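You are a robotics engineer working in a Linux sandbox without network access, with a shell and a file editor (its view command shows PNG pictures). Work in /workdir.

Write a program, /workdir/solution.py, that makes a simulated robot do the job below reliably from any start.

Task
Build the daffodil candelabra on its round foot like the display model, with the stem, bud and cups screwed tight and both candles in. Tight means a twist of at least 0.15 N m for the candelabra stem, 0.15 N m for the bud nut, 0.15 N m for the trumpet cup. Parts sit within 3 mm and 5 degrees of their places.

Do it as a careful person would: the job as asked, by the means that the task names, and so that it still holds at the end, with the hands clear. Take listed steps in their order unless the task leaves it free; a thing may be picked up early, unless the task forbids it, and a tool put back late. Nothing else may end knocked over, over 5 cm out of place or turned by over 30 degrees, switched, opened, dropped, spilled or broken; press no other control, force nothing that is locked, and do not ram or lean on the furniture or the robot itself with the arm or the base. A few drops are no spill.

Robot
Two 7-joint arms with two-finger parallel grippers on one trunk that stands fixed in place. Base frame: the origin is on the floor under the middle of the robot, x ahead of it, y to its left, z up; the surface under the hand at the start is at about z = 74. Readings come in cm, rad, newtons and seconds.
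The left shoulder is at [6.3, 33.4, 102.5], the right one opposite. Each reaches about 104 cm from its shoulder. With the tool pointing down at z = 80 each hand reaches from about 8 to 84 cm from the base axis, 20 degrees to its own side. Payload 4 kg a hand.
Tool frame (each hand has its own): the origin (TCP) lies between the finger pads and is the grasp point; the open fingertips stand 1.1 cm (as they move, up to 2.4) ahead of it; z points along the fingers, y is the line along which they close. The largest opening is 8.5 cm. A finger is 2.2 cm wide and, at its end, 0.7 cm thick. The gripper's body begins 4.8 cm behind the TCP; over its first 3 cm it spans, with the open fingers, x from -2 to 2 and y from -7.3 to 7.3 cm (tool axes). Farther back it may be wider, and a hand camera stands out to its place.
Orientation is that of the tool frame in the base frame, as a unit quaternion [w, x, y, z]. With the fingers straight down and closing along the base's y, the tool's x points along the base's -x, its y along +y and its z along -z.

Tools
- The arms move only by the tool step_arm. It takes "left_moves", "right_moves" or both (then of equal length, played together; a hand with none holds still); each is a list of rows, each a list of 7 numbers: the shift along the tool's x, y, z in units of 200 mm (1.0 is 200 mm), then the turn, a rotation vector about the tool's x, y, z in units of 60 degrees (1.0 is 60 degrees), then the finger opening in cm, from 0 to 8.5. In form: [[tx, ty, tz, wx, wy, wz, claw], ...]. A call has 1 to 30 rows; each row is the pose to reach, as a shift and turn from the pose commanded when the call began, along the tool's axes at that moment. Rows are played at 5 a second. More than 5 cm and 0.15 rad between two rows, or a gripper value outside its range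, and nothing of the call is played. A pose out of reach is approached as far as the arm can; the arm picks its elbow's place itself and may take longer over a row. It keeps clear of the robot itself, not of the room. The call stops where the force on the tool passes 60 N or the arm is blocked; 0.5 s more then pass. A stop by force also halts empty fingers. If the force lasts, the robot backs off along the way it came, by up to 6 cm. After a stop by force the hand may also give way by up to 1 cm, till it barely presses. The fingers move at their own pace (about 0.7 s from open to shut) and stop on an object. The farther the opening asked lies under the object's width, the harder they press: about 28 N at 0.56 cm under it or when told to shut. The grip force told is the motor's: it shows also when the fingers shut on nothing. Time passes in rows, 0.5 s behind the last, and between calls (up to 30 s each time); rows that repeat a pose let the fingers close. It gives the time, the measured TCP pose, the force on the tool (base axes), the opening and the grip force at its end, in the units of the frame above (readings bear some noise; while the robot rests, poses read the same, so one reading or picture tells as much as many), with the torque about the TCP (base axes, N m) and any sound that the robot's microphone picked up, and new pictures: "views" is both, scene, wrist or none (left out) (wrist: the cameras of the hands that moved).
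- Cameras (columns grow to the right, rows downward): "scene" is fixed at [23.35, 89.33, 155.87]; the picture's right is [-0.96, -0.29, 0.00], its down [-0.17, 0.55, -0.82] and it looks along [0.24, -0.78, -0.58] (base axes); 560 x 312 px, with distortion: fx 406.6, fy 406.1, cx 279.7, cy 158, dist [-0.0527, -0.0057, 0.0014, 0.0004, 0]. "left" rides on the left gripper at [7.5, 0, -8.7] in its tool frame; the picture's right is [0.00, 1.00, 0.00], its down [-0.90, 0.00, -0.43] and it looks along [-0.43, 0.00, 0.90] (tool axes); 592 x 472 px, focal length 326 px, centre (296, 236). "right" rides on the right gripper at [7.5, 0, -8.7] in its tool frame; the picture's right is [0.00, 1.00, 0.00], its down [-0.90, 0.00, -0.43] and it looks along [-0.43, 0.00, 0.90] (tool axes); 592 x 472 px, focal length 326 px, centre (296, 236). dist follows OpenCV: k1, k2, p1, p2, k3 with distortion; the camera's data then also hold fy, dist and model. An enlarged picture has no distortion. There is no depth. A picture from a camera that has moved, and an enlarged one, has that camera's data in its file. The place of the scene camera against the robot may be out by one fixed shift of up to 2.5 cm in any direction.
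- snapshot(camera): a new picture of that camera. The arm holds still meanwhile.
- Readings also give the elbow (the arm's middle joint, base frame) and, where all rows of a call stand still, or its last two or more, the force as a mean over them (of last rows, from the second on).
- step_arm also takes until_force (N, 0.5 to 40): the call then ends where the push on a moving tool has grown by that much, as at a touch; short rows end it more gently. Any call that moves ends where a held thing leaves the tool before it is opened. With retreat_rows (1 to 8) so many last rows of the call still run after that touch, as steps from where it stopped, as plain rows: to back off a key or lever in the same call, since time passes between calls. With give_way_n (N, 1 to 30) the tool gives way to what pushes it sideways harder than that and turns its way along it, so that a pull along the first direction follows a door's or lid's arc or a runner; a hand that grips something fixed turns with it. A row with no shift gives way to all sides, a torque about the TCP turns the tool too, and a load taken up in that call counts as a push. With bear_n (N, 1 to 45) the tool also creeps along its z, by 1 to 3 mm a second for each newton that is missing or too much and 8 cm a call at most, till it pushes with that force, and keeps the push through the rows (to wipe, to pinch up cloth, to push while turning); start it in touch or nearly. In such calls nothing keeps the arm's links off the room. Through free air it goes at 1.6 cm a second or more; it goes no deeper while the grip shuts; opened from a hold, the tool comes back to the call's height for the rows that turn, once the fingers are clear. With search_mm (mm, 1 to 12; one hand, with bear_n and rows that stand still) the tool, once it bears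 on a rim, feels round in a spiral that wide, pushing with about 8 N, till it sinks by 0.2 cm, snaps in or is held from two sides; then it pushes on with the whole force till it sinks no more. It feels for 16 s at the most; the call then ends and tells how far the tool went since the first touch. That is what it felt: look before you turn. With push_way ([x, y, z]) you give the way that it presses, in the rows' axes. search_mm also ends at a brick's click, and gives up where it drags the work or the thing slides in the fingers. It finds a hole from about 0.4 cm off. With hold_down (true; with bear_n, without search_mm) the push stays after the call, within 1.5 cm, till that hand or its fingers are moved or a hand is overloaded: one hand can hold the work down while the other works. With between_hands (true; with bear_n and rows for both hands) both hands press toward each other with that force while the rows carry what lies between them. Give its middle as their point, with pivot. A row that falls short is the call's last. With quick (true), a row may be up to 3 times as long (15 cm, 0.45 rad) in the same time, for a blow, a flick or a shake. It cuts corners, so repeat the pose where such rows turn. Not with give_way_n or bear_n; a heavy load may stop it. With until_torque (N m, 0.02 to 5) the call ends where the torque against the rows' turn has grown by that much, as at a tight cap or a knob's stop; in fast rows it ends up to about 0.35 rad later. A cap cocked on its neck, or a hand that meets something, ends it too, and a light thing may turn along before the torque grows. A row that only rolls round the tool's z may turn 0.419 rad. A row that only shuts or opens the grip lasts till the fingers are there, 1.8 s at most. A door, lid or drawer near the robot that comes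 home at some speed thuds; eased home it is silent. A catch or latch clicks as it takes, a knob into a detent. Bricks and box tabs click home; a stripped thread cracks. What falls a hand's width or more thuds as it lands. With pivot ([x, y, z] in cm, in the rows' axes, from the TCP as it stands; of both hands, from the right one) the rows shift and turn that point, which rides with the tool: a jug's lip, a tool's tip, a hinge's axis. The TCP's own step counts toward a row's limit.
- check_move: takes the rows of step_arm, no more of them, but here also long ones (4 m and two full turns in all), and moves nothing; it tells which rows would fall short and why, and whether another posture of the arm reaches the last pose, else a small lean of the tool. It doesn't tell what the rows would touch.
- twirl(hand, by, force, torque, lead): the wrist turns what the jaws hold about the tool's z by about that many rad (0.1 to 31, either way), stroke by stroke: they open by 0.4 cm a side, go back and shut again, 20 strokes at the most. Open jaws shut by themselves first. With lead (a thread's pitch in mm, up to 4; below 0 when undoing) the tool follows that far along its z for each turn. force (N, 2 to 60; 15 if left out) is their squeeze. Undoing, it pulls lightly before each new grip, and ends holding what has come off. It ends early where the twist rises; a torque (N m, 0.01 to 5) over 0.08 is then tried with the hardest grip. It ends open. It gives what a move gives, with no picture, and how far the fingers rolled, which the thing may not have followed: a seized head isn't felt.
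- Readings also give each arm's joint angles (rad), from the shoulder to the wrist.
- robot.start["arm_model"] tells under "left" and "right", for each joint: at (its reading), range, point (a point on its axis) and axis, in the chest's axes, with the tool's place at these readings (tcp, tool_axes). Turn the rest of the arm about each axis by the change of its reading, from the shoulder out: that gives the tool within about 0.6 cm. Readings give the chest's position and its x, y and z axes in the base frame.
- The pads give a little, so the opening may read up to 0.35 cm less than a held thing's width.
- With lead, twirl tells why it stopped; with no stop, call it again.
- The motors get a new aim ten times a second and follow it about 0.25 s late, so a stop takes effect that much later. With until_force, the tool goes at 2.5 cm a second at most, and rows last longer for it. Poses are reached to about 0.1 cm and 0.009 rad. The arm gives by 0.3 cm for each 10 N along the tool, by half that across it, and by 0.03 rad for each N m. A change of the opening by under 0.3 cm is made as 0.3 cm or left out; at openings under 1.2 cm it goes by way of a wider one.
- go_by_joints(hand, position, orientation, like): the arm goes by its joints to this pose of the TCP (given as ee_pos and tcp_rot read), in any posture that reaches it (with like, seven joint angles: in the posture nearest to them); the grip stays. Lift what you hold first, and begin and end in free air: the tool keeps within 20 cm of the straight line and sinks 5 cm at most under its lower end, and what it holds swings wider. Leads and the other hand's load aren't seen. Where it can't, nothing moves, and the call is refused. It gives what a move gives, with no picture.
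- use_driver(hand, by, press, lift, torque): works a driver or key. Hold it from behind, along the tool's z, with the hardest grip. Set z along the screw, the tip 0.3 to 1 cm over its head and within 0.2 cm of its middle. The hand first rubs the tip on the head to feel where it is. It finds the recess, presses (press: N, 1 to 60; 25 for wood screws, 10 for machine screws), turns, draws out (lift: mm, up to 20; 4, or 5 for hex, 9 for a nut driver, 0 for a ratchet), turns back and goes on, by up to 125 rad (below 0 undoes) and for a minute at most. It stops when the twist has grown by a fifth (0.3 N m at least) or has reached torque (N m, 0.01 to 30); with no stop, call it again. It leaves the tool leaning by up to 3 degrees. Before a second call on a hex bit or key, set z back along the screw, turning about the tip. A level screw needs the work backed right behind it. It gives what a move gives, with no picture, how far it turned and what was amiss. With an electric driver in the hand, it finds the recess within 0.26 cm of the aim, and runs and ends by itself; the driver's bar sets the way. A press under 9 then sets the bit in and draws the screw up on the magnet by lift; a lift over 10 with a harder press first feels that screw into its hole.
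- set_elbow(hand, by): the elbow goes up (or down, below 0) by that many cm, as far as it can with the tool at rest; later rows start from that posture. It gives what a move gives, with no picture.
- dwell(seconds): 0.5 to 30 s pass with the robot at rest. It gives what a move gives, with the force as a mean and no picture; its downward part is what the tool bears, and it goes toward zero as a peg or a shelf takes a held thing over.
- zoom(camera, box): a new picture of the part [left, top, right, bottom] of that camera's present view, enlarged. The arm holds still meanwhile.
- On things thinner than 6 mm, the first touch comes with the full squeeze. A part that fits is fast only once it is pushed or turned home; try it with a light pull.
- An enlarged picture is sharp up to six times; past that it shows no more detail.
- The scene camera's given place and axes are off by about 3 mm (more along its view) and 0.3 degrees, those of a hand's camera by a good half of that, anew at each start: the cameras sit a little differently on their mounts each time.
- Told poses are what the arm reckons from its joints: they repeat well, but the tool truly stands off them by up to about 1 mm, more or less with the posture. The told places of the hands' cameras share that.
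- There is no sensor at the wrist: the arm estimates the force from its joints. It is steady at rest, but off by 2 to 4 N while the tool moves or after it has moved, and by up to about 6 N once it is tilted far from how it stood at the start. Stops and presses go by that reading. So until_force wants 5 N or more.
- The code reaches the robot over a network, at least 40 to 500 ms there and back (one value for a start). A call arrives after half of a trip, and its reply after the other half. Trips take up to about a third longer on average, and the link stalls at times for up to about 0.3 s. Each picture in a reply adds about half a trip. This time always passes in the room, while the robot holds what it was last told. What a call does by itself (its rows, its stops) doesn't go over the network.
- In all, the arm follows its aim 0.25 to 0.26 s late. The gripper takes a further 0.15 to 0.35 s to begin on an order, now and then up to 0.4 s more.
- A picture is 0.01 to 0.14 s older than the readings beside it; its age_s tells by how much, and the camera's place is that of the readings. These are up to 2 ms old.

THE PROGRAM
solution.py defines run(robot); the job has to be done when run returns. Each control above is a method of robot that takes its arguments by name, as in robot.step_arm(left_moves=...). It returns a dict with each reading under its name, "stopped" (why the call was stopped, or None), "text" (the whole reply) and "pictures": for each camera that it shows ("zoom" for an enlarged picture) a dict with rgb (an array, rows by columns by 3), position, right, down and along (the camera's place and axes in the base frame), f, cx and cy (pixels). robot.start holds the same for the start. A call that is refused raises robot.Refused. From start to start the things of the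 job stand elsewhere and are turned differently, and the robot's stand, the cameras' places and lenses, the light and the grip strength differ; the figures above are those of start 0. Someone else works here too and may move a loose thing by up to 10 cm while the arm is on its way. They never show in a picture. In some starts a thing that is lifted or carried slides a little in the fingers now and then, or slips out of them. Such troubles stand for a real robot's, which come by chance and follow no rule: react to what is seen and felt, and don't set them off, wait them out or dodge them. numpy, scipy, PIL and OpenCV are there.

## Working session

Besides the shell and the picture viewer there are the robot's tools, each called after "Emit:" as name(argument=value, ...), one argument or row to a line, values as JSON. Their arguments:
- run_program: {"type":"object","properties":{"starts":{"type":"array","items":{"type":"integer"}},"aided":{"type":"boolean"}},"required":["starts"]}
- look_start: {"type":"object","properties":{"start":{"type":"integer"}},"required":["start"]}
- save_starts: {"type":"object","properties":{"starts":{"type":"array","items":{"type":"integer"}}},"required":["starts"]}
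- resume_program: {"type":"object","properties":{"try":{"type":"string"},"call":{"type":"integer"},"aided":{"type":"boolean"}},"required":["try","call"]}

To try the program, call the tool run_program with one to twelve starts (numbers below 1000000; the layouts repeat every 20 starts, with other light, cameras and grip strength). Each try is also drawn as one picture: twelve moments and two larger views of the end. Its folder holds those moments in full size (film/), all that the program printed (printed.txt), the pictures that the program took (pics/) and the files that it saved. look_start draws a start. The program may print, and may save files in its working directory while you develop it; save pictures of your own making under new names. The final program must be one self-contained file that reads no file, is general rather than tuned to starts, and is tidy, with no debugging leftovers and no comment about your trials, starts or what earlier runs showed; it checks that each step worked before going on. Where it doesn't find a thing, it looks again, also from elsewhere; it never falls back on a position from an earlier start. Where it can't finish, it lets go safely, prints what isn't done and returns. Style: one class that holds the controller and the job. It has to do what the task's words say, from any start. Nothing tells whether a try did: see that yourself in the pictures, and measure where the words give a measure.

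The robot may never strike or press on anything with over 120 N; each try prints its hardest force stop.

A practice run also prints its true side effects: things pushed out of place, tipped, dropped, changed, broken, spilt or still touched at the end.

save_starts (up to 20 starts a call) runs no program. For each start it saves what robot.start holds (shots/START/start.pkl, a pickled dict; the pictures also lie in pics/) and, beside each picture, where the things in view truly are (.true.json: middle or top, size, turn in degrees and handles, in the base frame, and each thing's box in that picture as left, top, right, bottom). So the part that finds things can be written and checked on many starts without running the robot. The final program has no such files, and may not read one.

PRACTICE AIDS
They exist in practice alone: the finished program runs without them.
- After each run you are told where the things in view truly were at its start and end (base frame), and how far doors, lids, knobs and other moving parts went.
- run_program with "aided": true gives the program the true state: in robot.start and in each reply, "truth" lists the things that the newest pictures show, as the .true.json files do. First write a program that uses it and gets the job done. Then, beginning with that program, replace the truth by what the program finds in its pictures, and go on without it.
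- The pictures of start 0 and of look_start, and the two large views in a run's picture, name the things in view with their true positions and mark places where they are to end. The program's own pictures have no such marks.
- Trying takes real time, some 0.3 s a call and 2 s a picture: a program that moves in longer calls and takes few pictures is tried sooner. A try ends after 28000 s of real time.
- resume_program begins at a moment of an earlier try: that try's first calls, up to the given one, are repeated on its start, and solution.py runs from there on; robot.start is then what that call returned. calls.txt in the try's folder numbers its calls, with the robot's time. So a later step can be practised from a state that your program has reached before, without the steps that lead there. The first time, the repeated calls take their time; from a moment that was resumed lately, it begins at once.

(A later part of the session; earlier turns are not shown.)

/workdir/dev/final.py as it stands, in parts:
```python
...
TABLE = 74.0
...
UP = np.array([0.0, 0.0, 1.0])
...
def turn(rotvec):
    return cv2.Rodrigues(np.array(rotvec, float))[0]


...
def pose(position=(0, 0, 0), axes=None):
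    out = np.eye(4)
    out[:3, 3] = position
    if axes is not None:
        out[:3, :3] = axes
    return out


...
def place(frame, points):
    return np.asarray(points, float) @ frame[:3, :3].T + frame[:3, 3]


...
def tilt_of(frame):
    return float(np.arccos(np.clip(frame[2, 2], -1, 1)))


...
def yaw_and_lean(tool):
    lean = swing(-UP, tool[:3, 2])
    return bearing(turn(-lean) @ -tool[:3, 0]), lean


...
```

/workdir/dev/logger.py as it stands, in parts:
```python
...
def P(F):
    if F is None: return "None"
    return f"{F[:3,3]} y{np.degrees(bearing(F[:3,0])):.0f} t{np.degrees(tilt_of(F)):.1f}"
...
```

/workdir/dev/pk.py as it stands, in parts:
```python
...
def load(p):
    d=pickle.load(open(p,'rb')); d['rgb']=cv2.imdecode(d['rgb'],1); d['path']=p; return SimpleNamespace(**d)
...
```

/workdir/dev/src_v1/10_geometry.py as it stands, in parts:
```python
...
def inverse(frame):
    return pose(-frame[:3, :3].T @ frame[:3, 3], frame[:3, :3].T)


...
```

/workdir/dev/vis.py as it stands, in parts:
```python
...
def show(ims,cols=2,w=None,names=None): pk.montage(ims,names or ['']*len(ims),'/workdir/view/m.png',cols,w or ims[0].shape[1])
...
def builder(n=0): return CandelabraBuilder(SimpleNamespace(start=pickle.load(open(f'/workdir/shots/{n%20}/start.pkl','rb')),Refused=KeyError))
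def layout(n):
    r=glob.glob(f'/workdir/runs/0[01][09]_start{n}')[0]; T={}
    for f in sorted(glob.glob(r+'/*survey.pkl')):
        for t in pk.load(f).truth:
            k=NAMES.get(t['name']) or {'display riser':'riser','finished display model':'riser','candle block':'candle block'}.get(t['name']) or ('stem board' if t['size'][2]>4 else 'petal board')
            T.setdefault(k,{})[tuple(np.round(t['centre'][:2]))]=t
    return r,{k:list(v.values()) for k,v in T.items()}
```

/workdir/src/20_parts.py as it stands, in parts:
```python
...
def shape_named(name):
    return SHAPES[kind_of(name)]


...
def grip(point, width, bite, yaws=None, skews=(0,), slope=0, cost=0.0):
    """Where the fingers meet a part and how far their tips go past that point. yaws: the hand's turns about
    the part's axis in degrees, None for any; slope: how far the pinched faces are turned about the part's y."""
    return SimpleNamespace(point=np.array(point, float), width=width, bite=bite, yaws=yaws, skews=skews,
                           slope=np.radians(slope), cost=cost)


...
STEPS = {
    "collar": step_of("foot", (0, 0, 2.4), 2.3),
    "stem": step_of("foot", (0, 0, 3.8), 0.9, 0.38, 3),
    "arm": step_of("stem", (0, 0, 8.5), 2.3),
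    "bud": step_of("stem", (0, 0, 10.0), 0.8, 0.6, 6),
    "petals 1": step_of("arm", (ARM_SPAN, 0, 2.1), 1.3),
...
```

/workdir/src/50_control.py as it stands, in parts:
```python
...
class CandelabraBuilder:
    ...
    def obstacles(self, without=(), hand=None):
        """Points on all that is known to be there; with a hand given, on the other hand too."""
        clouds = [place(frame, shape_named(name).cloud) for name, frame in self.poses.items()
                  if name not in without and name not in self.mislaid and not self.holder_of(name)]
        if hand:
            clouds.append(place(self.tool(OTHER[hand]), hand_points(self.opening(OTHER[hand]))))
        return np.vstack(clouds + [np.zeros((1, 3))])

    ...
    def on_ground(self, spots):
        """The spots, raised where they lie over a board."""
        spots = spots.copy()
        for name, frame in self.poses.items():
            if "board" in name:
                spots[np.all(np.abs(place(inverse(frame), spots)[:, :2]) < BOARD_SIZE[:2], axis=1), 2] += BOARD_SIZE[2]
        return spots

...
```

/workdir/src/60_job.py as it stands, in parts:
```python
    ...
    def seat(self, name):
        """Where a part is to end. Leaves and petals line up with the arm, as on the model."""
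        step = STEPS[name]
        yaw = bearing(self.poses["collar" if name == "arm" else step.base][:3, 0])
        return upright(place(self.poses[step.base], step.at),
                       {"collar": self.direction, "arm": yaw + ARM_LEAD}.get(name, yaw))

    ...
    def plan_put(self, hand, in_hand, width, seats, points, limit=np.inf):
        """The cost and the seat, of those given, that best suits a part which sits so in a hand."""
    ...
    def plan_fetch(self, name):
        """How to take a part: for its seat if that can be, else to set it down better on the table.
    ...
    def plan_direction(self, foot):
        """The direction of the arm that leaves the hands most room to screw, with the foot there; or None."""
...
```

```bash
cd /workdir; cat dev/fake.py dev/logger.py dev/ck.py dev/vis.py dev/lg.sh dev/sub.py; ls runs
```

```text
"""kinematic stand-in for dry runs: vision always confirms the expected poses"""
import sys,json,pickle,time,os,glob
exec(''.join(open(f).read() for f in sorted(glob.glob('/workdir/src/*.py'))))
real_fit=fit
def fit(views,mesh,frame,*a,**k): return frame,.8
exec(open('/workdir/dev/logger.py').read()); _L.save=False
B=CandelabraBuilder
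def match(s,v,n): return s.poses[n]
B.match=match
class Fake:
    class Refused(Exception): pass
    def __init__(s,n):
        s.start=pickle.load(open(f'/workdir/shots/{n}/start.pkl','rb')); s.s=dict(s.start); s.pics=0; s.gap=9; s.bad=0
    def ret(s,stopped=None):
        s.s['stopped']=stopped; s.s['text']='every row is in reach'; return dict(s.s)
    def put(s,h,t):
        x,y,z,w=Rotation.from_matrix(t[:3,:3]).as_quat(); s.s[h+'_ee_pos']=list(t[:3,3].round(3)); s.s[h+'_tcp_rot']=[w,x,y,z]
        q=elbow_up_joints(s.b.chains[h],t); s.s[h+'_joint angles']=list(q.round(2)) if q is not None else [0]*6+[SIDE[h]*wrist_roll(s.b.chains[h],t)]
        if q is None: s.bad+=1; log('NO IK',h,T(t))
    def step_arm(s,left_moves=None,right_moves=None,**k):
        st=None
        for h,rows in(('left',left_moves),('right',right_moves)):
            if not rows: continue
            assert len(rows)<=30
            last=np.eye(4); t0=s.b.tool(h)
            for r in rows:
                M=pose(np.array(r[:3])*20,turn(np.array(r[3:6])*np.pi/3)); D=inverse(last)@M; last=M; w=rotvec_of(D[:3,:3])
                assert np.linalg.norm(D[:3,3])<=5 and (np.linalg.norm(w)<=.15 or (np.linalg.norm(w[:2])<1e-6 and abs(w[2])<.419)),(D[:3,3],w)
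            t=t0@M
            if 'bear_n' in k: t=shifted(t,-.7*UP); s.s[h+'_force']=[0,0,25]
            s.put(h,t); s.s[h+'_gripper_width']=r[6]
            if r[6]==0:
                c=[(np.linalg.norm(place(F,g.point)-t[:3,3]),g.width) for n,F in s.b.poses.items() for g in GRIPS.get(kind_of(n),[])]
                s.s[h+'_gripper_width']=s.b.load[h].width if s.b.load[h] else min(c)[1]
            s.s[h+'_torque']=[0,0,.25*(r[6]==0)]
            s.s['t']=round(s.s['t']+len(rows)/5+.7,1)
        return s.ret(st)
    def go_by_joints(s,hand,position,orientation,like):
        w,x,y,z=orientation; s.put(hand,pose(position,Rotation.from_quat([x,y,z,w]).as_matrix())); return s.ret()
    def pic(s,camera):
        p=dict(s.start['pictures'][camera]); s.pics+=1
        c=s.b.tool(camera)@CAMERA; p.update(position=c[:3,3],right=c[:3,0],down=c[:3,1],along=c[:3,2],rgb=p['rgb'][:8,:8])
        return dict(pictures={camera:p,'zoom':p},text='')
    def snapshot(s,camera): return s.pic(camera)
    def zoom(s,camera,box): return s.pic(camera)
    def check_move(s,**k): return {'text':'every row is in reach'}
    def dwell(s,**k): return s.ret()
_route=B.route
def route(s,h,g):
    ps=_route(s,h,g); bx,pt=s.bulk(h,s.claw[h]),s.obstacles(hand=h); gs=[clearance(p,bx,pt) for p in ps]
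    if min(gs)<min(gs[-1],clearance(s.tool(h),bx,pt),1.5)-.25: log('TIGHT ROUTE',np.round(gs,1))
    bad=[p for p in ps if elbow_up_joints(s.chains[h],p) is None]
    if bad: log('ROUTE NOIK',len(bad),T(bad[0]))
    return ps
B.route=route
def dry(n,edit=None):
    D=f'/tmp/fk{n}'; os.makedirs(D,exist_ok=True); os.chdir(D); os.system('rm -f *'); _L.f=None; _L.n=0; _L.depth=0
    f=Fake(n); b=B(f); f.b=b; t=time.time(); b.tint={h:(0,0) for h in HANDS}
    def ts():
        b.poses,b.table_area,b.mislaid=pickle.load(open(f'/workdir/dev/stock{n}.pkl','rb'))
        for k in('petals 1','petals 2'):
            F=b.poses[k]
            if F[2,3]<76.3 and 'petal board' in b.poses: b.poses[k]=upright(min([place(b.poses['petal board'],(*p,2.6)) for p in BOARDS['petal board'].values()],key=lambda p:np.linalg.norm(p-F[:3,3])),bearing(F[:3,0]))
        if edit: edit(b)
    b.take_stock=ts
    b.build(); print(n,'sim',f.s['t'],'cpu',round(time.time()-t),'calls',_L.n,'pics',f.pics,'noik',f.bad,'dir',b.direction and round(np.degrees(b.direction)),flush=True)
    os.system("grep -E 'TIGHT|NOIK|NO IK|RAISED' log.txt | cut -c1-170 | head -8")
    return b
if __name__=='__main__':
    for n in map(int,sys.argv[1:]): dry(n)


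# ================================================================ development logging (not part of the final program)
import pickle, time, traceback, functools, base64, zlib
np.set_printoptions(precision=2, suppress=True, linewidth=200)
_L = SimpleNamespace(n=0, pics=0, truth=None, depth=0, tag="", f=None, t=0.0, save=True, resume=None, hook=None)
_NAMES = {'foot': 'candelabra foot', 'collar': 'leaf collar', 'stem': 'candelabra stem', 'arm': 'candelabra arm', 'bud': 'bud nut',
          'petals': 'petal ring', 'cup': 'trumpet cup', 'candle': 'lilac candle'}
_HC = {'foot': 2.35, 'collar': 2.1, 'stem': 5.4, 'arm': 0.85, 'bud': 2.1, 'petals': .4, 'cup': 1.9, 'candle': 5}
_B = CandelabraBuilder
def log(*a):
    if _L.f is None: _L.f = open("log.txt", "w")
    print(f"{_L.t:6.1f} #{_L.n} " + " " * _L.depth + " ".join(str(x) for x in a), file=_L.f, flush=True)
def P(F):
    if F is None: return "None"
    return f"{F[:3,3]} y{np.degrees(bearing(F[:3,0])):.0f} t{np.degrees(tilt_of(F)):.1f}"
def T(F):
    y, l = yaw_and_lean(F); return f"{F[:3,3]} y{np.degrees(y):.0f} l{np.degrees(np.linalg.norm(l)):.0f}"
def err(name, F):
    k = kind_of(name)
    if not _L.truth or F is None or k not in _NAMES: return ""
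    c = place(F, (0, 0, _HC[k])); ts = [t for t in _L.truth if t['name'] == _NAMES[k]]
    if not ts: return "(not in truth)"
    t = min(ts, key=lambda t: np.linalg.norm(c - t['centre']))
    return f"ERR{c - t['centre']} true {t['centre']} y{t['yaw']} t{t['tilt']}"
def wrap_method(name, before=None, after=None, indent=True):
    old = getattr(_B, name)
    @functools.wraps(old)
    def new(s, *a, **k):
        if before:
            m = before(s, *a, **k)
            if m is not None: log(name, m)
        _L.depth += indent; c = time.process_time()
        try: r = old(s, *a, **k)
        except BaseException as e:
            _L.depth -= indent; log(name, "RAISED", repr(e)[:200]); raise
        _L.depth -= indent
        if after:
            m = after(s, r, *a, **k)
            if m is not None: log(name, "->", m, f"cpu{time.process_time() - c:.1f}")
        return r
    setattr(_B, name, new)
_call = _B.call
def call(s, control, **k):
    _L.n += 1
    if _L.hook: _L.hook(s, control, k)
    r = _call(s, control, **k)
    _L.t = r.get("t", _L.t)
    if r.get("truth") is not None and r.get("pictures"): _L.truth = r["truth"]
    if control == "check_move" and "fall short" in r["text"]: log("check_move", r["text"][:400])
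    if control == "step_arm":
        o = {a: b for a, b in k.items() if "moves" not in a}; h = "left" if "left_moves" in k else "right"
        heard = [l for l in r["text"].split("\n") if "sound" in l.lower() or "heard" in l.lower()]
        if o or r["stopped"] or heard:
            log("step", h, o, T(s.tool(h)), "F", r[h + "_force"], "tz", r[h + "_torque"][2], "w", r[h + "_gripper_width"], r["stopped"] or "", heard or "",
                [l for l in r["text"].split("\n") if "search" in l or "felt" in l or "sank" in l] if "search_mm" in k else "")
    if control == "go_by_joints": log("go_by_joints", k["hand"], r["stopped"])
    return r
_B.call = call
_picture = _B.picture
def picture(s, hand, points=None):
    v = _picture(s, hand, points); _L.pics += 1
    if _L.save:
        d = dict(rgb=cv2.imencode(".png", v.rgb)[1], f=v.f, centre=v.centre + .5, tool=s.tool(hand), frame=v.frame, opening=s.opening(hand), hand=hand,
                 truth=_L.truth, aim=None, t=_L.t, poses={a: b.copy() for a, b in s.poses.items()}, built=list(s.built), tint=v.tint,
                 load=s.load[hand] and (s.load[hand].name, s.load[hand].frame.copy()))
        pickle.dump(d, open(f"v{_L.pics:03d}_{_L.tag}.pkl", "wb"))
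    return v
_B.picture = picture
def tag(t):
    def f(s, *a, **k):
        n = next((x for x in a if isinstance(x, str) and x not in HANDS), None) or next((l.name for l in s.load.values() if l), "")
        _L.tag = t + "_" + n.replace(" ", ""); return n + f" v{_L.pics + 1}"
    return f
def checkpoint(s, name):
    d = {k: v for k, v in vars(s).items() if k not in ("robot", "state", "take_stock", "install")}
    d["lens"] = {h: dict(rgb=np.zeros((472, 592, 0)), **{k: s.robot.start["pictures"][h][k] for k in ("f", "cx", "cy")}) for h in HANDS}
    pickle.dump(d, open(f"ck{_L.n:04d}.pkl", "wb"))
    return tag("seat")(s, name) + f" (checkpoint {_L.n})"
def name_of(s, hand): return s.load[hand].name if s.load[hand] else ""
wrap_method("take_stock", tag("survey"), lambda s, r: f"mislaid {s.mislaid} " + str([k for k in s.poses if "board" in k]))
wrap_method("calibrate", None, lambda s, r, h: f"{h} {s.mount[h][:3,3] - CAMERA[:3,3] if h in s.mount else None}")
wrap_method("spot", None, lambda s, r, v, n, *a: f"{n} {P(r)}")
wrap_method("best_fit", None, lambda s, r, v, n, g, *a: None if "survey" in _L.tag else f"{n} sup {r[1]:.2f} of {len(g)}")
wrap_method("match", None, lambda s, r, v, n: f"{n} {P(r)} {err(n, r)}")
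wrap_method("find", tag("find"))
wrap_method("install", lambda s, n: "=========== " + n)
wrap_method("height_on_seat", checkpoint, lambda s, r, n: f"{r} {P(s.poses[n])} {err(n, s.poses[n])}")
wrap_method("stud_point", None, lambda s, r, v, n: f"{r} vs seat {r - s.seat(n)[:3,3]}")
wrap_method("measure_load", tag("load"), lambda s, r, h, *a: f"{P(s.poses[name_of(s, h)])} inhand {place(s.load[h].frame, s.load[h].point)} {err(name_of(s, h), s.poses[name_of(s, h)])}")
wrap_method("plan_fetch", None, lambda s, r, n: r and f"{r.hand} {T(r.tool)} for_seat {r.for_seat}" or "None")
wrap_method("plan_direction", None, lambda s, r, f: f"{None if r is None else np.degrees(r)}")
wrap_method("pick", tag("pick"), lambda s, r, n, p: f"w {s.opening(p.hand)} grip {s.state[p.hand + '_grasp_force']}")
wrap_method("set_down", tag("down"))
wrap_method("insert", tag("insert"))
wrap_method("release", lambda s, h, F: f"{P(s.poses[name_of(s, h)])} off {s.poses[name_of(s, h)][:3,3] - F[:3,3]}")
wrap_method("screw", tag("screw"), lambda s, r, n: f"{r} turned {np.degrees(s.turned.get(n, 0)):.0f}")
wrap_method("hold_foot", lambda s, h, p: f"{h} {T(p.hold)} | {p.hand} {T(p.start)} sweep {np.degrees(p.sweep):.0f}", lambda s, r, h, p: f"{s.tool(h)[:3,3] - p.hold[:3,3]}")
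wrap_method("centre_on", None, lambda s, r, n, p: f"{r[:3,3] - p.start[:3,3]} {err(n, shifted(s.poses[n], r[:3,3] - p.start[:3,3]))}")
wrap_method("stroke", None, lambda s, r, *a: f"{np.degrees(r[0]):.0f} twist {r[1]:.2f} gentle {a[-1]}")
wrap_method("follow_leaves", None, lambda s, r, v: "collar " + P(s.poses["collar"])[-10:] + " arm " + P(s.poses["arm"])[-10:] + " true arm" + err("arm", s.poses["arm"])[-12:] + " collar" + err("collar", s.poses["collar"])[-12:])
wrap_method("travel", lambda s, h, g, *a: f"{h} {T(g)}", indent=False)
wrap_method("unwind", lambda s, h: h)
wrap_method("draw_back", lambda s: "")
wrap_method("let_go", tag("end"))
_fit = fit
def fit(views, mesh, frame, *a, **k):
    r = _fit(views, mesh, frame, *a, **k)
    if k.get("near") or k.get("axes") is not None or "screw" in _L.tag: log("fit", f"sup {r[1]:.2f} moved {r[0][:3,3] - frame[:3,3]}")
    return r
def run(robot):
    try:
        if _L.resume:
            d = pickle.loads(zlib.decompress(base64.b64decode(_L.resume[1]))); _L.n = _L.resume[0]
            b = _B.__new__(_B); lens = d.pop("lens"); vars(b).update(d)
            class R:
                start = {**robot.start, "pictures": lens}
                def __getattr__(s, k): return getattr(robot, k)
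            b.robot = R(); b.state = robot.start; b.call("dwell", seconds=0.5); b.take_stock = lambda: None
            inst = b.install; done = set(b.built)
            def install(n):
                if n in done: done.discard(n)
                else: inst(n)
            b.install = install
        else: b = _B(robot)
        b.build()
        log("END cpu", time.process_time())
    except Exception:
        log(traceback.format_exc()); print("CRASH", traceback.format_exc()[-400:])
exec(open('/workdir/dev/vis.py').read())
def restore(path,n):
    b=builder(n); d=pickle.load(open(path,'rb')); d.pop('lens'); vars(b).update(d); return b
def P(F):
    if F is None: return "None"
    return f"{F[:3,3]} y{np.degrees(bearing(F[:3,0])):.0f} t{np.degrees(tilt_of(F)):.1f}"
def T(F):
    y, l = yaw_and_lean(F); return f"{F[:3,3]} y{np.degrees(y):.0f} l{np.degrees(np.linalg.norm(l)):.0f}"
def VR(p):
    """a logged view, as the program had it"""
    d=pk.load(p); cover=[(hand_mesh(d.opening),d.tool)]
    if d.load: cover.append((shape_named(d.load[0]).mesh,d.tool@d.load[1]))
    v=view_of(d.rgb,d.f,d.centre,d.frame,cover,d.tint); v.d=d; return v
def state(v,n):
    b=builder(n); b.poses={k:x.copy() for k,x in v.d.poses.items()}; b.built=list(v.d.built)
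    if v.d.load: b.load[v.d.hand]=SimpleNamespace(name=v.d.load[0],frame=v.d.load[1],width=v.d.opening,point=GRIPS[kind_of(v.d.load[0])][0].point)
    return b
def drawfit(v,items,cover=(),scale=1):
    im=cv2.resize(v.rgb,None,fx=scale,fy=scale,interpolation=cv2.INTER_CUBIC)
    for mesh,frame in items:
        p,n=outline(v,mesh,frame); s=uncovered(v,p,cover); p,n=p[s],n[s]
        if not len(p): continue
        px=project(v,p); o,st=edges_across(v,px,n,4); tol=max(1.2,.03*v.f/np.linalg.norm(frame[:3,3]-v.frame[:3,3])); q=np.max(st*np.exp(-.5*(o/tol)**2),1)
        for u,k in zip((px+.5)*scale-.5,q): cv2.circle(im,(int(round(u[0]*4)),int(round(u[1]*4))),6,(0,0,255) if k>.4 else (255,0,0),-1,cv2.LINE_AA,2)
    return im
def truth(v,name,F):
    k=kind_of(name); c=place(F,(0,0,HC[k])); ts=[t for t in v.d.truth if NAMES.get(t['name'])==k]
    return min(ts,key=lambda t:np.linalg.norm(c-t['centre'])) if ts else None
import sys,glob,os,pickle,time; sys.path.insert(0,'/workdir/dev')
import numpy as np, cv2, pk
np.set_printoptions(precision=3,suppress=True,linewidth=160)
for f in sorted(glob.glob('/workdir/src/*.py'))[:3]: exec(open(f).read())
exec(''.join(open(f).read() for f in sorted(glob.glob('/workdir/src/*.py'))[3:]))
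def V(p,mount=None):
    d=pk.load(p); v=view_of(d.rgb,d.f,d.centre,d.tool@(CAMERA if mount is None else mount),[(hand_mesh(d.opening),d.tool)]); v.d=d; return v
def draw(v,items,scale=2,cover=()):
    im=cv2.resize(v.rgb,None,fx=scale,fy=scale,interpolation=cv2.INTER_CUBIC)
    for mesh,frame in items:
        p,n=outline(v,mesh,frame); p=p[uncovered(v,p,cover)]
        for u in (project(v,p)+.5)*scale-.5: cv2.circle(im,(int(round(u[0]*4)),int(round(u[1]*4))),4,(0,0,255),-1,cv2.LINE_AA,2)
    return im
def show(ims,cols=2,w=None,names=None): pk.montage(ims,names or ['']*len(ims),'/workdir/view/m.png',cols,w or ims[0].shape[1])
NAMES={'candelabra foot':'foot','leaf collar':'collar','candelabra stem':'stem','candelabra arm':'arm','bud nut':'bud','petal ring':'petals','trumpet cup':'cup','lilac candle':'candle'}
_m={}; C0=shifted(CAMERA,(0,0,.13))
def mounts(run):
    if run not in _m:
        fs=sorted(glob.glob(run+'/*finger.pkl')); out={}
        for k in(0,2):
            vs=[V(f) for f in fs[k:k+2]]
            for v in vs: v.cover=[]; v.frame=C0
            F,s=fit(vs,mesh_of(pad_skins()),pose(),[.3,.3,.3,.003,.003,.003],reach=.5)
            out[vs[0].d.hand]=inverse(F)@C0
        _m[run]=out
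    return _m[run]
def VM(p):
    d=pk.load(p); return V(p,mounts(os.path.dirname(p))[d.hand])
HC={'foot':2.35,'collar':2.1,'stem':5.4,'arm':0.85,'bud':2.1,'petals':.4,'cup':1.9,'candle':5}
def pairs(tag,kind,runs='00[78]*'):
    out=[]
    for r in sorted(glob.glob('/workdir/runs/'+runs)):
        fs=sorted(glob.glob(f'{r}/v*_{tag}_{kind}.pkl')); fs=[f for f in fs if pk.load(f).aim is not None]
        for a,b in zip(fs,fs[1:]):
            if int(os.path.basename(b)[1:4])-int(os.path.basename(a)[1:4])==1: out.append((a,b))
    return out
def surveyviews(r):
    vs=[VM(f) for f in sorted(glob.glob(r+'/*survey.pkl'))]
    for v in vs:
        g=grid_of((34,-40,74),(66,45,74),1.); p=project(v,g); p=p[uncovered(v,g,[])].astype(int); v.tint=np.median(v.chroma[p[:,1],p[:,0]],0)
    return vs
def builder(n=0): return CandelabraBuilder(SimpleNamespace(start=pickle.load(open(f'/workdir/shots/{n%20}/start.pkl','rb')),Refused=KeyError))
def layout(n):
    r=glob.glob(f'/workdir/runs/0[01][09]_start{n}')[0]; T={}
    for f in sorted(glob.glob(r+'/*survey.pkl')):
        for t in pk.load(f).truth:
            k=NAMES.get(t['name']) or {'display riser':'riser','finished display model':'riser','candle block':'candle block'}.get(t['name']) or ('stem board' if t['size'][2]>4 else 'petal board')
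            T.setdefault(k,{})[tuple(np.round(t['centre'][:2]))]=t
    return r,{k:list(v.values()) for k,v in T.items()}
# usage: lg.sh run [from] [to]  -- condensed log
grep -vE "travel |best_fit|  fit sup|plan_fetch|spot ->|find .* v[0-9]+$|measure_load [a-z]+ ?[12]? v|\(checkpoint|stud_point" runs/$1/log.txt | awk -v a=${2:-0} -v b=${3:-99999} '$1>=a && $1<=b' | sed -E "s/ cpu[0-9.]+$//; s/; the commanded pose is now the measured one//; s/, 'push_way': \[[^]]*\]//; s/  +/ /g" | cut -c1-${W:-210}
def sub(f,a,b):
    f='/workdir/src/'+{'g':'10_geometry.py','p':'20_parts.py','v':'30_vision.py','c':'50_control.py','j':'60_job.py'}[f] if len(f)==1 else f
    s=open(f).read(); assert s.count(a)==1,(f,a,s.count(a)); open(f,'w').write(s.replace(a,b))
002_start3
003_start10
004_start3
005_start3
006_start10
006_start11
006_start12
007_start1
007_start11
007_start2
007_start3
007_start7
007_start9
008_start1
008_start11
008_start2
008_start7
009_start20
009_start21
009_start22
009_start23
009_start24
009_start25
009_start26
009_start27
009_start28
009_start29
010_start30
010_start31
010_start32
010_start33
010_start34
010_start35
010_start36
010_start37
010_start38
010_start39
011_start9
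012_start1
012_start11
012_start7
013_start1
```

View /workdir/start0/pics/000_scene.png

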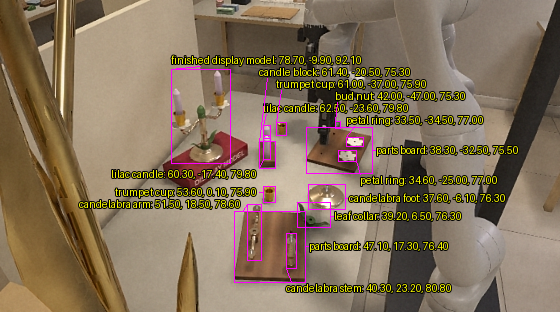

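```bash
cd /workdir; export OMP_NUM_THREADS=1; cat > /tmp/a.py <<'E'
exec(open('/workdir/dev/ck.py').read())
for n in range(20):
    r,Tr=layout(n+20)
    s=[]
    for k in ('foot','bud','cup','collar','stem','arm','candle','petals'):
        for t in Tr.get(k,[]):
            if k in('foot','bud') or t['tilt']>5: s.append(f"{k}({t['centre'][0]:.0f},{t['centre'][1]:.0f},{t['centre'][2]:.1f}) t{t['tilt']:.0f} y{t['yaw']:.0f}")
    print(n,'; '.join(s))
E
python /tmp/a.py
```

```text
0 foot(38,-6,76.3) t0 y48; bud(42,-47,75.3) t84 y-10; collar(39,6,76.3) t13 y-20
1 foot(48,6,76.3) t0 y81; bud(53,-26,75.2) t106 y-64
2 foot(51,13,76.3) t0 y-180; bud(40,-33,75.3) t84 y29
3 foot(45,2,76.3) t0 y-6; bud(55,-35,75.2) t106 y54
4 foot(52,2,76.3) t0 y95; bud(47,-17,75.3) t84 y-69
5 foot(39,12,76.3) t0 y86; bud(48,-23,75.3) t86 y-76
6 foot(30,-7,76.3) t0 y120; bud(62,-24,75.2) t106 y26
7 foot(45,-2,76.3) t0 y-29; bud(47,-31,76.7) t85 y151
8 foot(59,15,76.3) t0 y-171; bud(50,-37,75.2) t106 y86
9 foot(33,-2,76.3) t0 y102; bud(58,-10,75.2) t106 y166
10 foot(50,1,76.3) t0 y-80; bud(65,-11,75.2) t106 y-108; cup(53,-7,75.4) t85 y-18
11 foot(35,7,76.3) t0 y-78; bud(36,-17,75.2) t106 y-107
12 foot(52,5,76.3) t0 y7; bud(62,-7,75.2) t106 y63
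13 foot(34,-0,76.3) t0 y-85; bud(26,-35,76.7) t85 y1
14 foot(56,4,76.3) t0 y-178; bud(60,-10,75.2) t106 y-87
15 foot(37,-3,76.3) t0 y90; bud(52,-4,75.2) t106 y-106
16 foot(59,-4,76.3) t0 y60; bud(52,-34,76.7) t85 y-131
17 foot(50,-8,76.3) t0 y-89; bud(61,-5,75.2) t106 y-162
18 foot(44,15,76.3) t0 y169; bud(65,-14,75.2) t106 y-141
19 foot(48,15,76.3) t0 y57; bud(56,-8,76.7) t85 y-133; collar(43,39,76.3) t10 y-33
```

```bash
cd /workdir; export OMP_NUM_THREADS=1; cat > dev/t_lying.py <<'E'
exec(open('/workdir/dev/ck.py').read())
def stock(n):
    b=builder(n); b.poses,b.table_area,b.mislaid=pickle.load(open(f'/workdir/dev/stock{n}.pkl','rb')); return b
def lay(b,name,xy,tilt,head):
    sh=shape_named(name); ax=turn((np.radians(head)+np.pi/2)*UP)@turn([np.radians(tilt),0,0])
    mid=b.on_ground(np.array([[*xy,TABLE]]))[0]-np.min((sh.cloud-sh.middle)@ax[2])*UP
    b.poses[name]=pose(mid-ax@sh.middle,ax)
def prebuild(b,name):
    b.direction=b.direction if b.direction is not None else b.plan_direction(b.poses['foot'])
    for k in STEPS:
        if k==name: break
        b.poses[k]=b.seat(k); b.built.append(k) if k not in b.built else 0
def chain(b,name):
    out=[]
    for _ in range(4):
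        t=time.time(); p=b.plan_fetch(name); t=time.time()-t
        if p is None: out.append(f'NONE {t:.0f}s'); break
        if p.for_seat: out.append('seat'); break
        inh=inverse(p.tool)@b.poses[name]; seat=b.plan_put(p.hand,inh,p.grip.width,p.seats,b.obstacles([name]))[1]
        out.append(f"{p.hand[0]} l{np.degrees(np.linalg.norm(yaw_and_lean(p.tool)[1])):.0f}->t{np.degrees(tilt_of(seat)):.0f}@{seat[0,3]:.0f},{seat[1,3]:.0f} {t:.0f}s"); b.poses[name]=seat
    return ' | '.join(out)
if __name__=='__main__':
  for n,name,xy,tilts in ((6,'bud',(62,-23.7),(107,)),(17,'bud',(60.7,-5.2),(107,)),(10,'cup',(53,-7),(80,))):
    b=stock(n)
    if name=='cup': name=min(('cup 1','cup 2'),key=lambda k:np.linalg.norm(b.poses[k][:2,3]-xy))
    prebuild(b,name)
    for tilt in tilts:
        for head in range(0,360,45):
            lay(b,name,xy,tilt,head); print(n,name,tilt,head,chain(b,name),flush=True)
E
time python dev/t_lying.py
```

```text
6 bud 107 0 r l17->t85@46,-6 0s | r l61->t0@46,-4 1s | seat
6 bud 107 45 r l23->t85@62,-26 1s | r l7->t85@58,-34 1s | r l25->t0@62,-28 1s | seat
6 bud 107 90 r l17->t85@58,-34 1s | r l25->t0@62,-28 1s | seat
6 bud 107 135 r l17->t85@58,-34 1s | r l25->t0@62,-28 1s | seat
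6 bud 107 180 r l17->t85@58,-34 1s | r l25->t0@62,-28 1s | seat
6 bud 107 225 r l17->t85@58,-34 1s | r l25->t0@62,-28 1s | seat
6 bud 107 270 r l62->t0@46,-6 1s | seat
6 bud 107 315 r l29->t85@46,-6 1s | r l61->t0@46,-4 1s | seat
17 bud 107 0 NONE 0s
17 bud 107 45 l l23->t85@52,8 1s | l l50->t0@38,2 1s | seat
17 bud 107 90 l l62->t0@52,16 0s | seat
17 bud 107 135 NONE 1s
17 bud 107 180 NONE 1s
17 bud 107 225 NONE 1s
17 bud 107 270 NONE 1s
17 bud 107 315 NONE 1s
10 cup 2 80 0 r l28->t0@48,-8 1s | seat
10 cup 2 80 45 l l10->t80@46,10 3s | l l10->t80@46,10 3s | l l10->t80@46,10 3s | l l10->t80@46,10 3s
10 cup 2 80 90 l l2->t80@46,10 3s | r l45->t0@52,-8 1s | seat
10 cup 2 80 135 r l10->t80@62,-8 2s | r l10->t80@62,-8 1s | r l10->t80@62,-8 1s | r l10->t80@62,-8 2s
10 cup 2 80 180 l l47->t0@46,10 1s | seat
10 cup 2 80 225 l l35->t0@62,6 1s | seat
10 cup 2 80 270 r l56->t0@48,-8 0s | seat
10 cup 2 80 315 r l35->t0@48,-8 1s | seat
real	1m36.408s
user	1m36.057s
sys	0m0.200s
```

```bash
cd /workdir; export OMP_NUM_THREADS=1; cat > dev/top.py <<'E'
def top(b,extra=(),s=7):
    im=np.full((int(80*s),int(130*s),3),255,np.uint8)
    px=lambda p:(int((65-p[1])*s),int((95-p[0])*s))
    if b.table_area is not None: cv2.polylines(im,[np.array([px(p) for p in b.table_area[:,0]])],True,(200,200,200))
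    for k,F in sorted(b.poses.items(),key=lambda i:i[0] in STEPS):
        if k in b.mislaid: continue
        for p in place(F,shape_named(k).cloud):
            h=min(1,(p[2]-74)/12); cv2.circle(im,px(p),1,(int(255*h),120 if k in STEPS else 200,int(255*(1-h))),-1)
        cv2.putText(im,k,px(F[:3,3]),0,.45,(0,0,0))
    for pts in extra:
        for p in pts: cv2.circle(im,px(p),1,(0,0,0),-1)
    return im
E
cat > /tmp/a.py <<'E'
import sys; sys.argv=['x']
__name__='x'
exec(open('/workdir/dev/t_lying.py').read()); exec(open('/workdir/dev/top.py').read())
ims=[]
for n,name in((17,'bud'),(10,'cup 2')):
    b=stock(n); print(P(b.poses[name]))
    prebuild(b,name); ims.append(top(b,s=6))
show(ims,1)
E
python /tmp/a.py
```

```text
[61.465 -3.635 75.196] y14 t86.7
[52.758 -8.737 75.467] y176 t86.1
```

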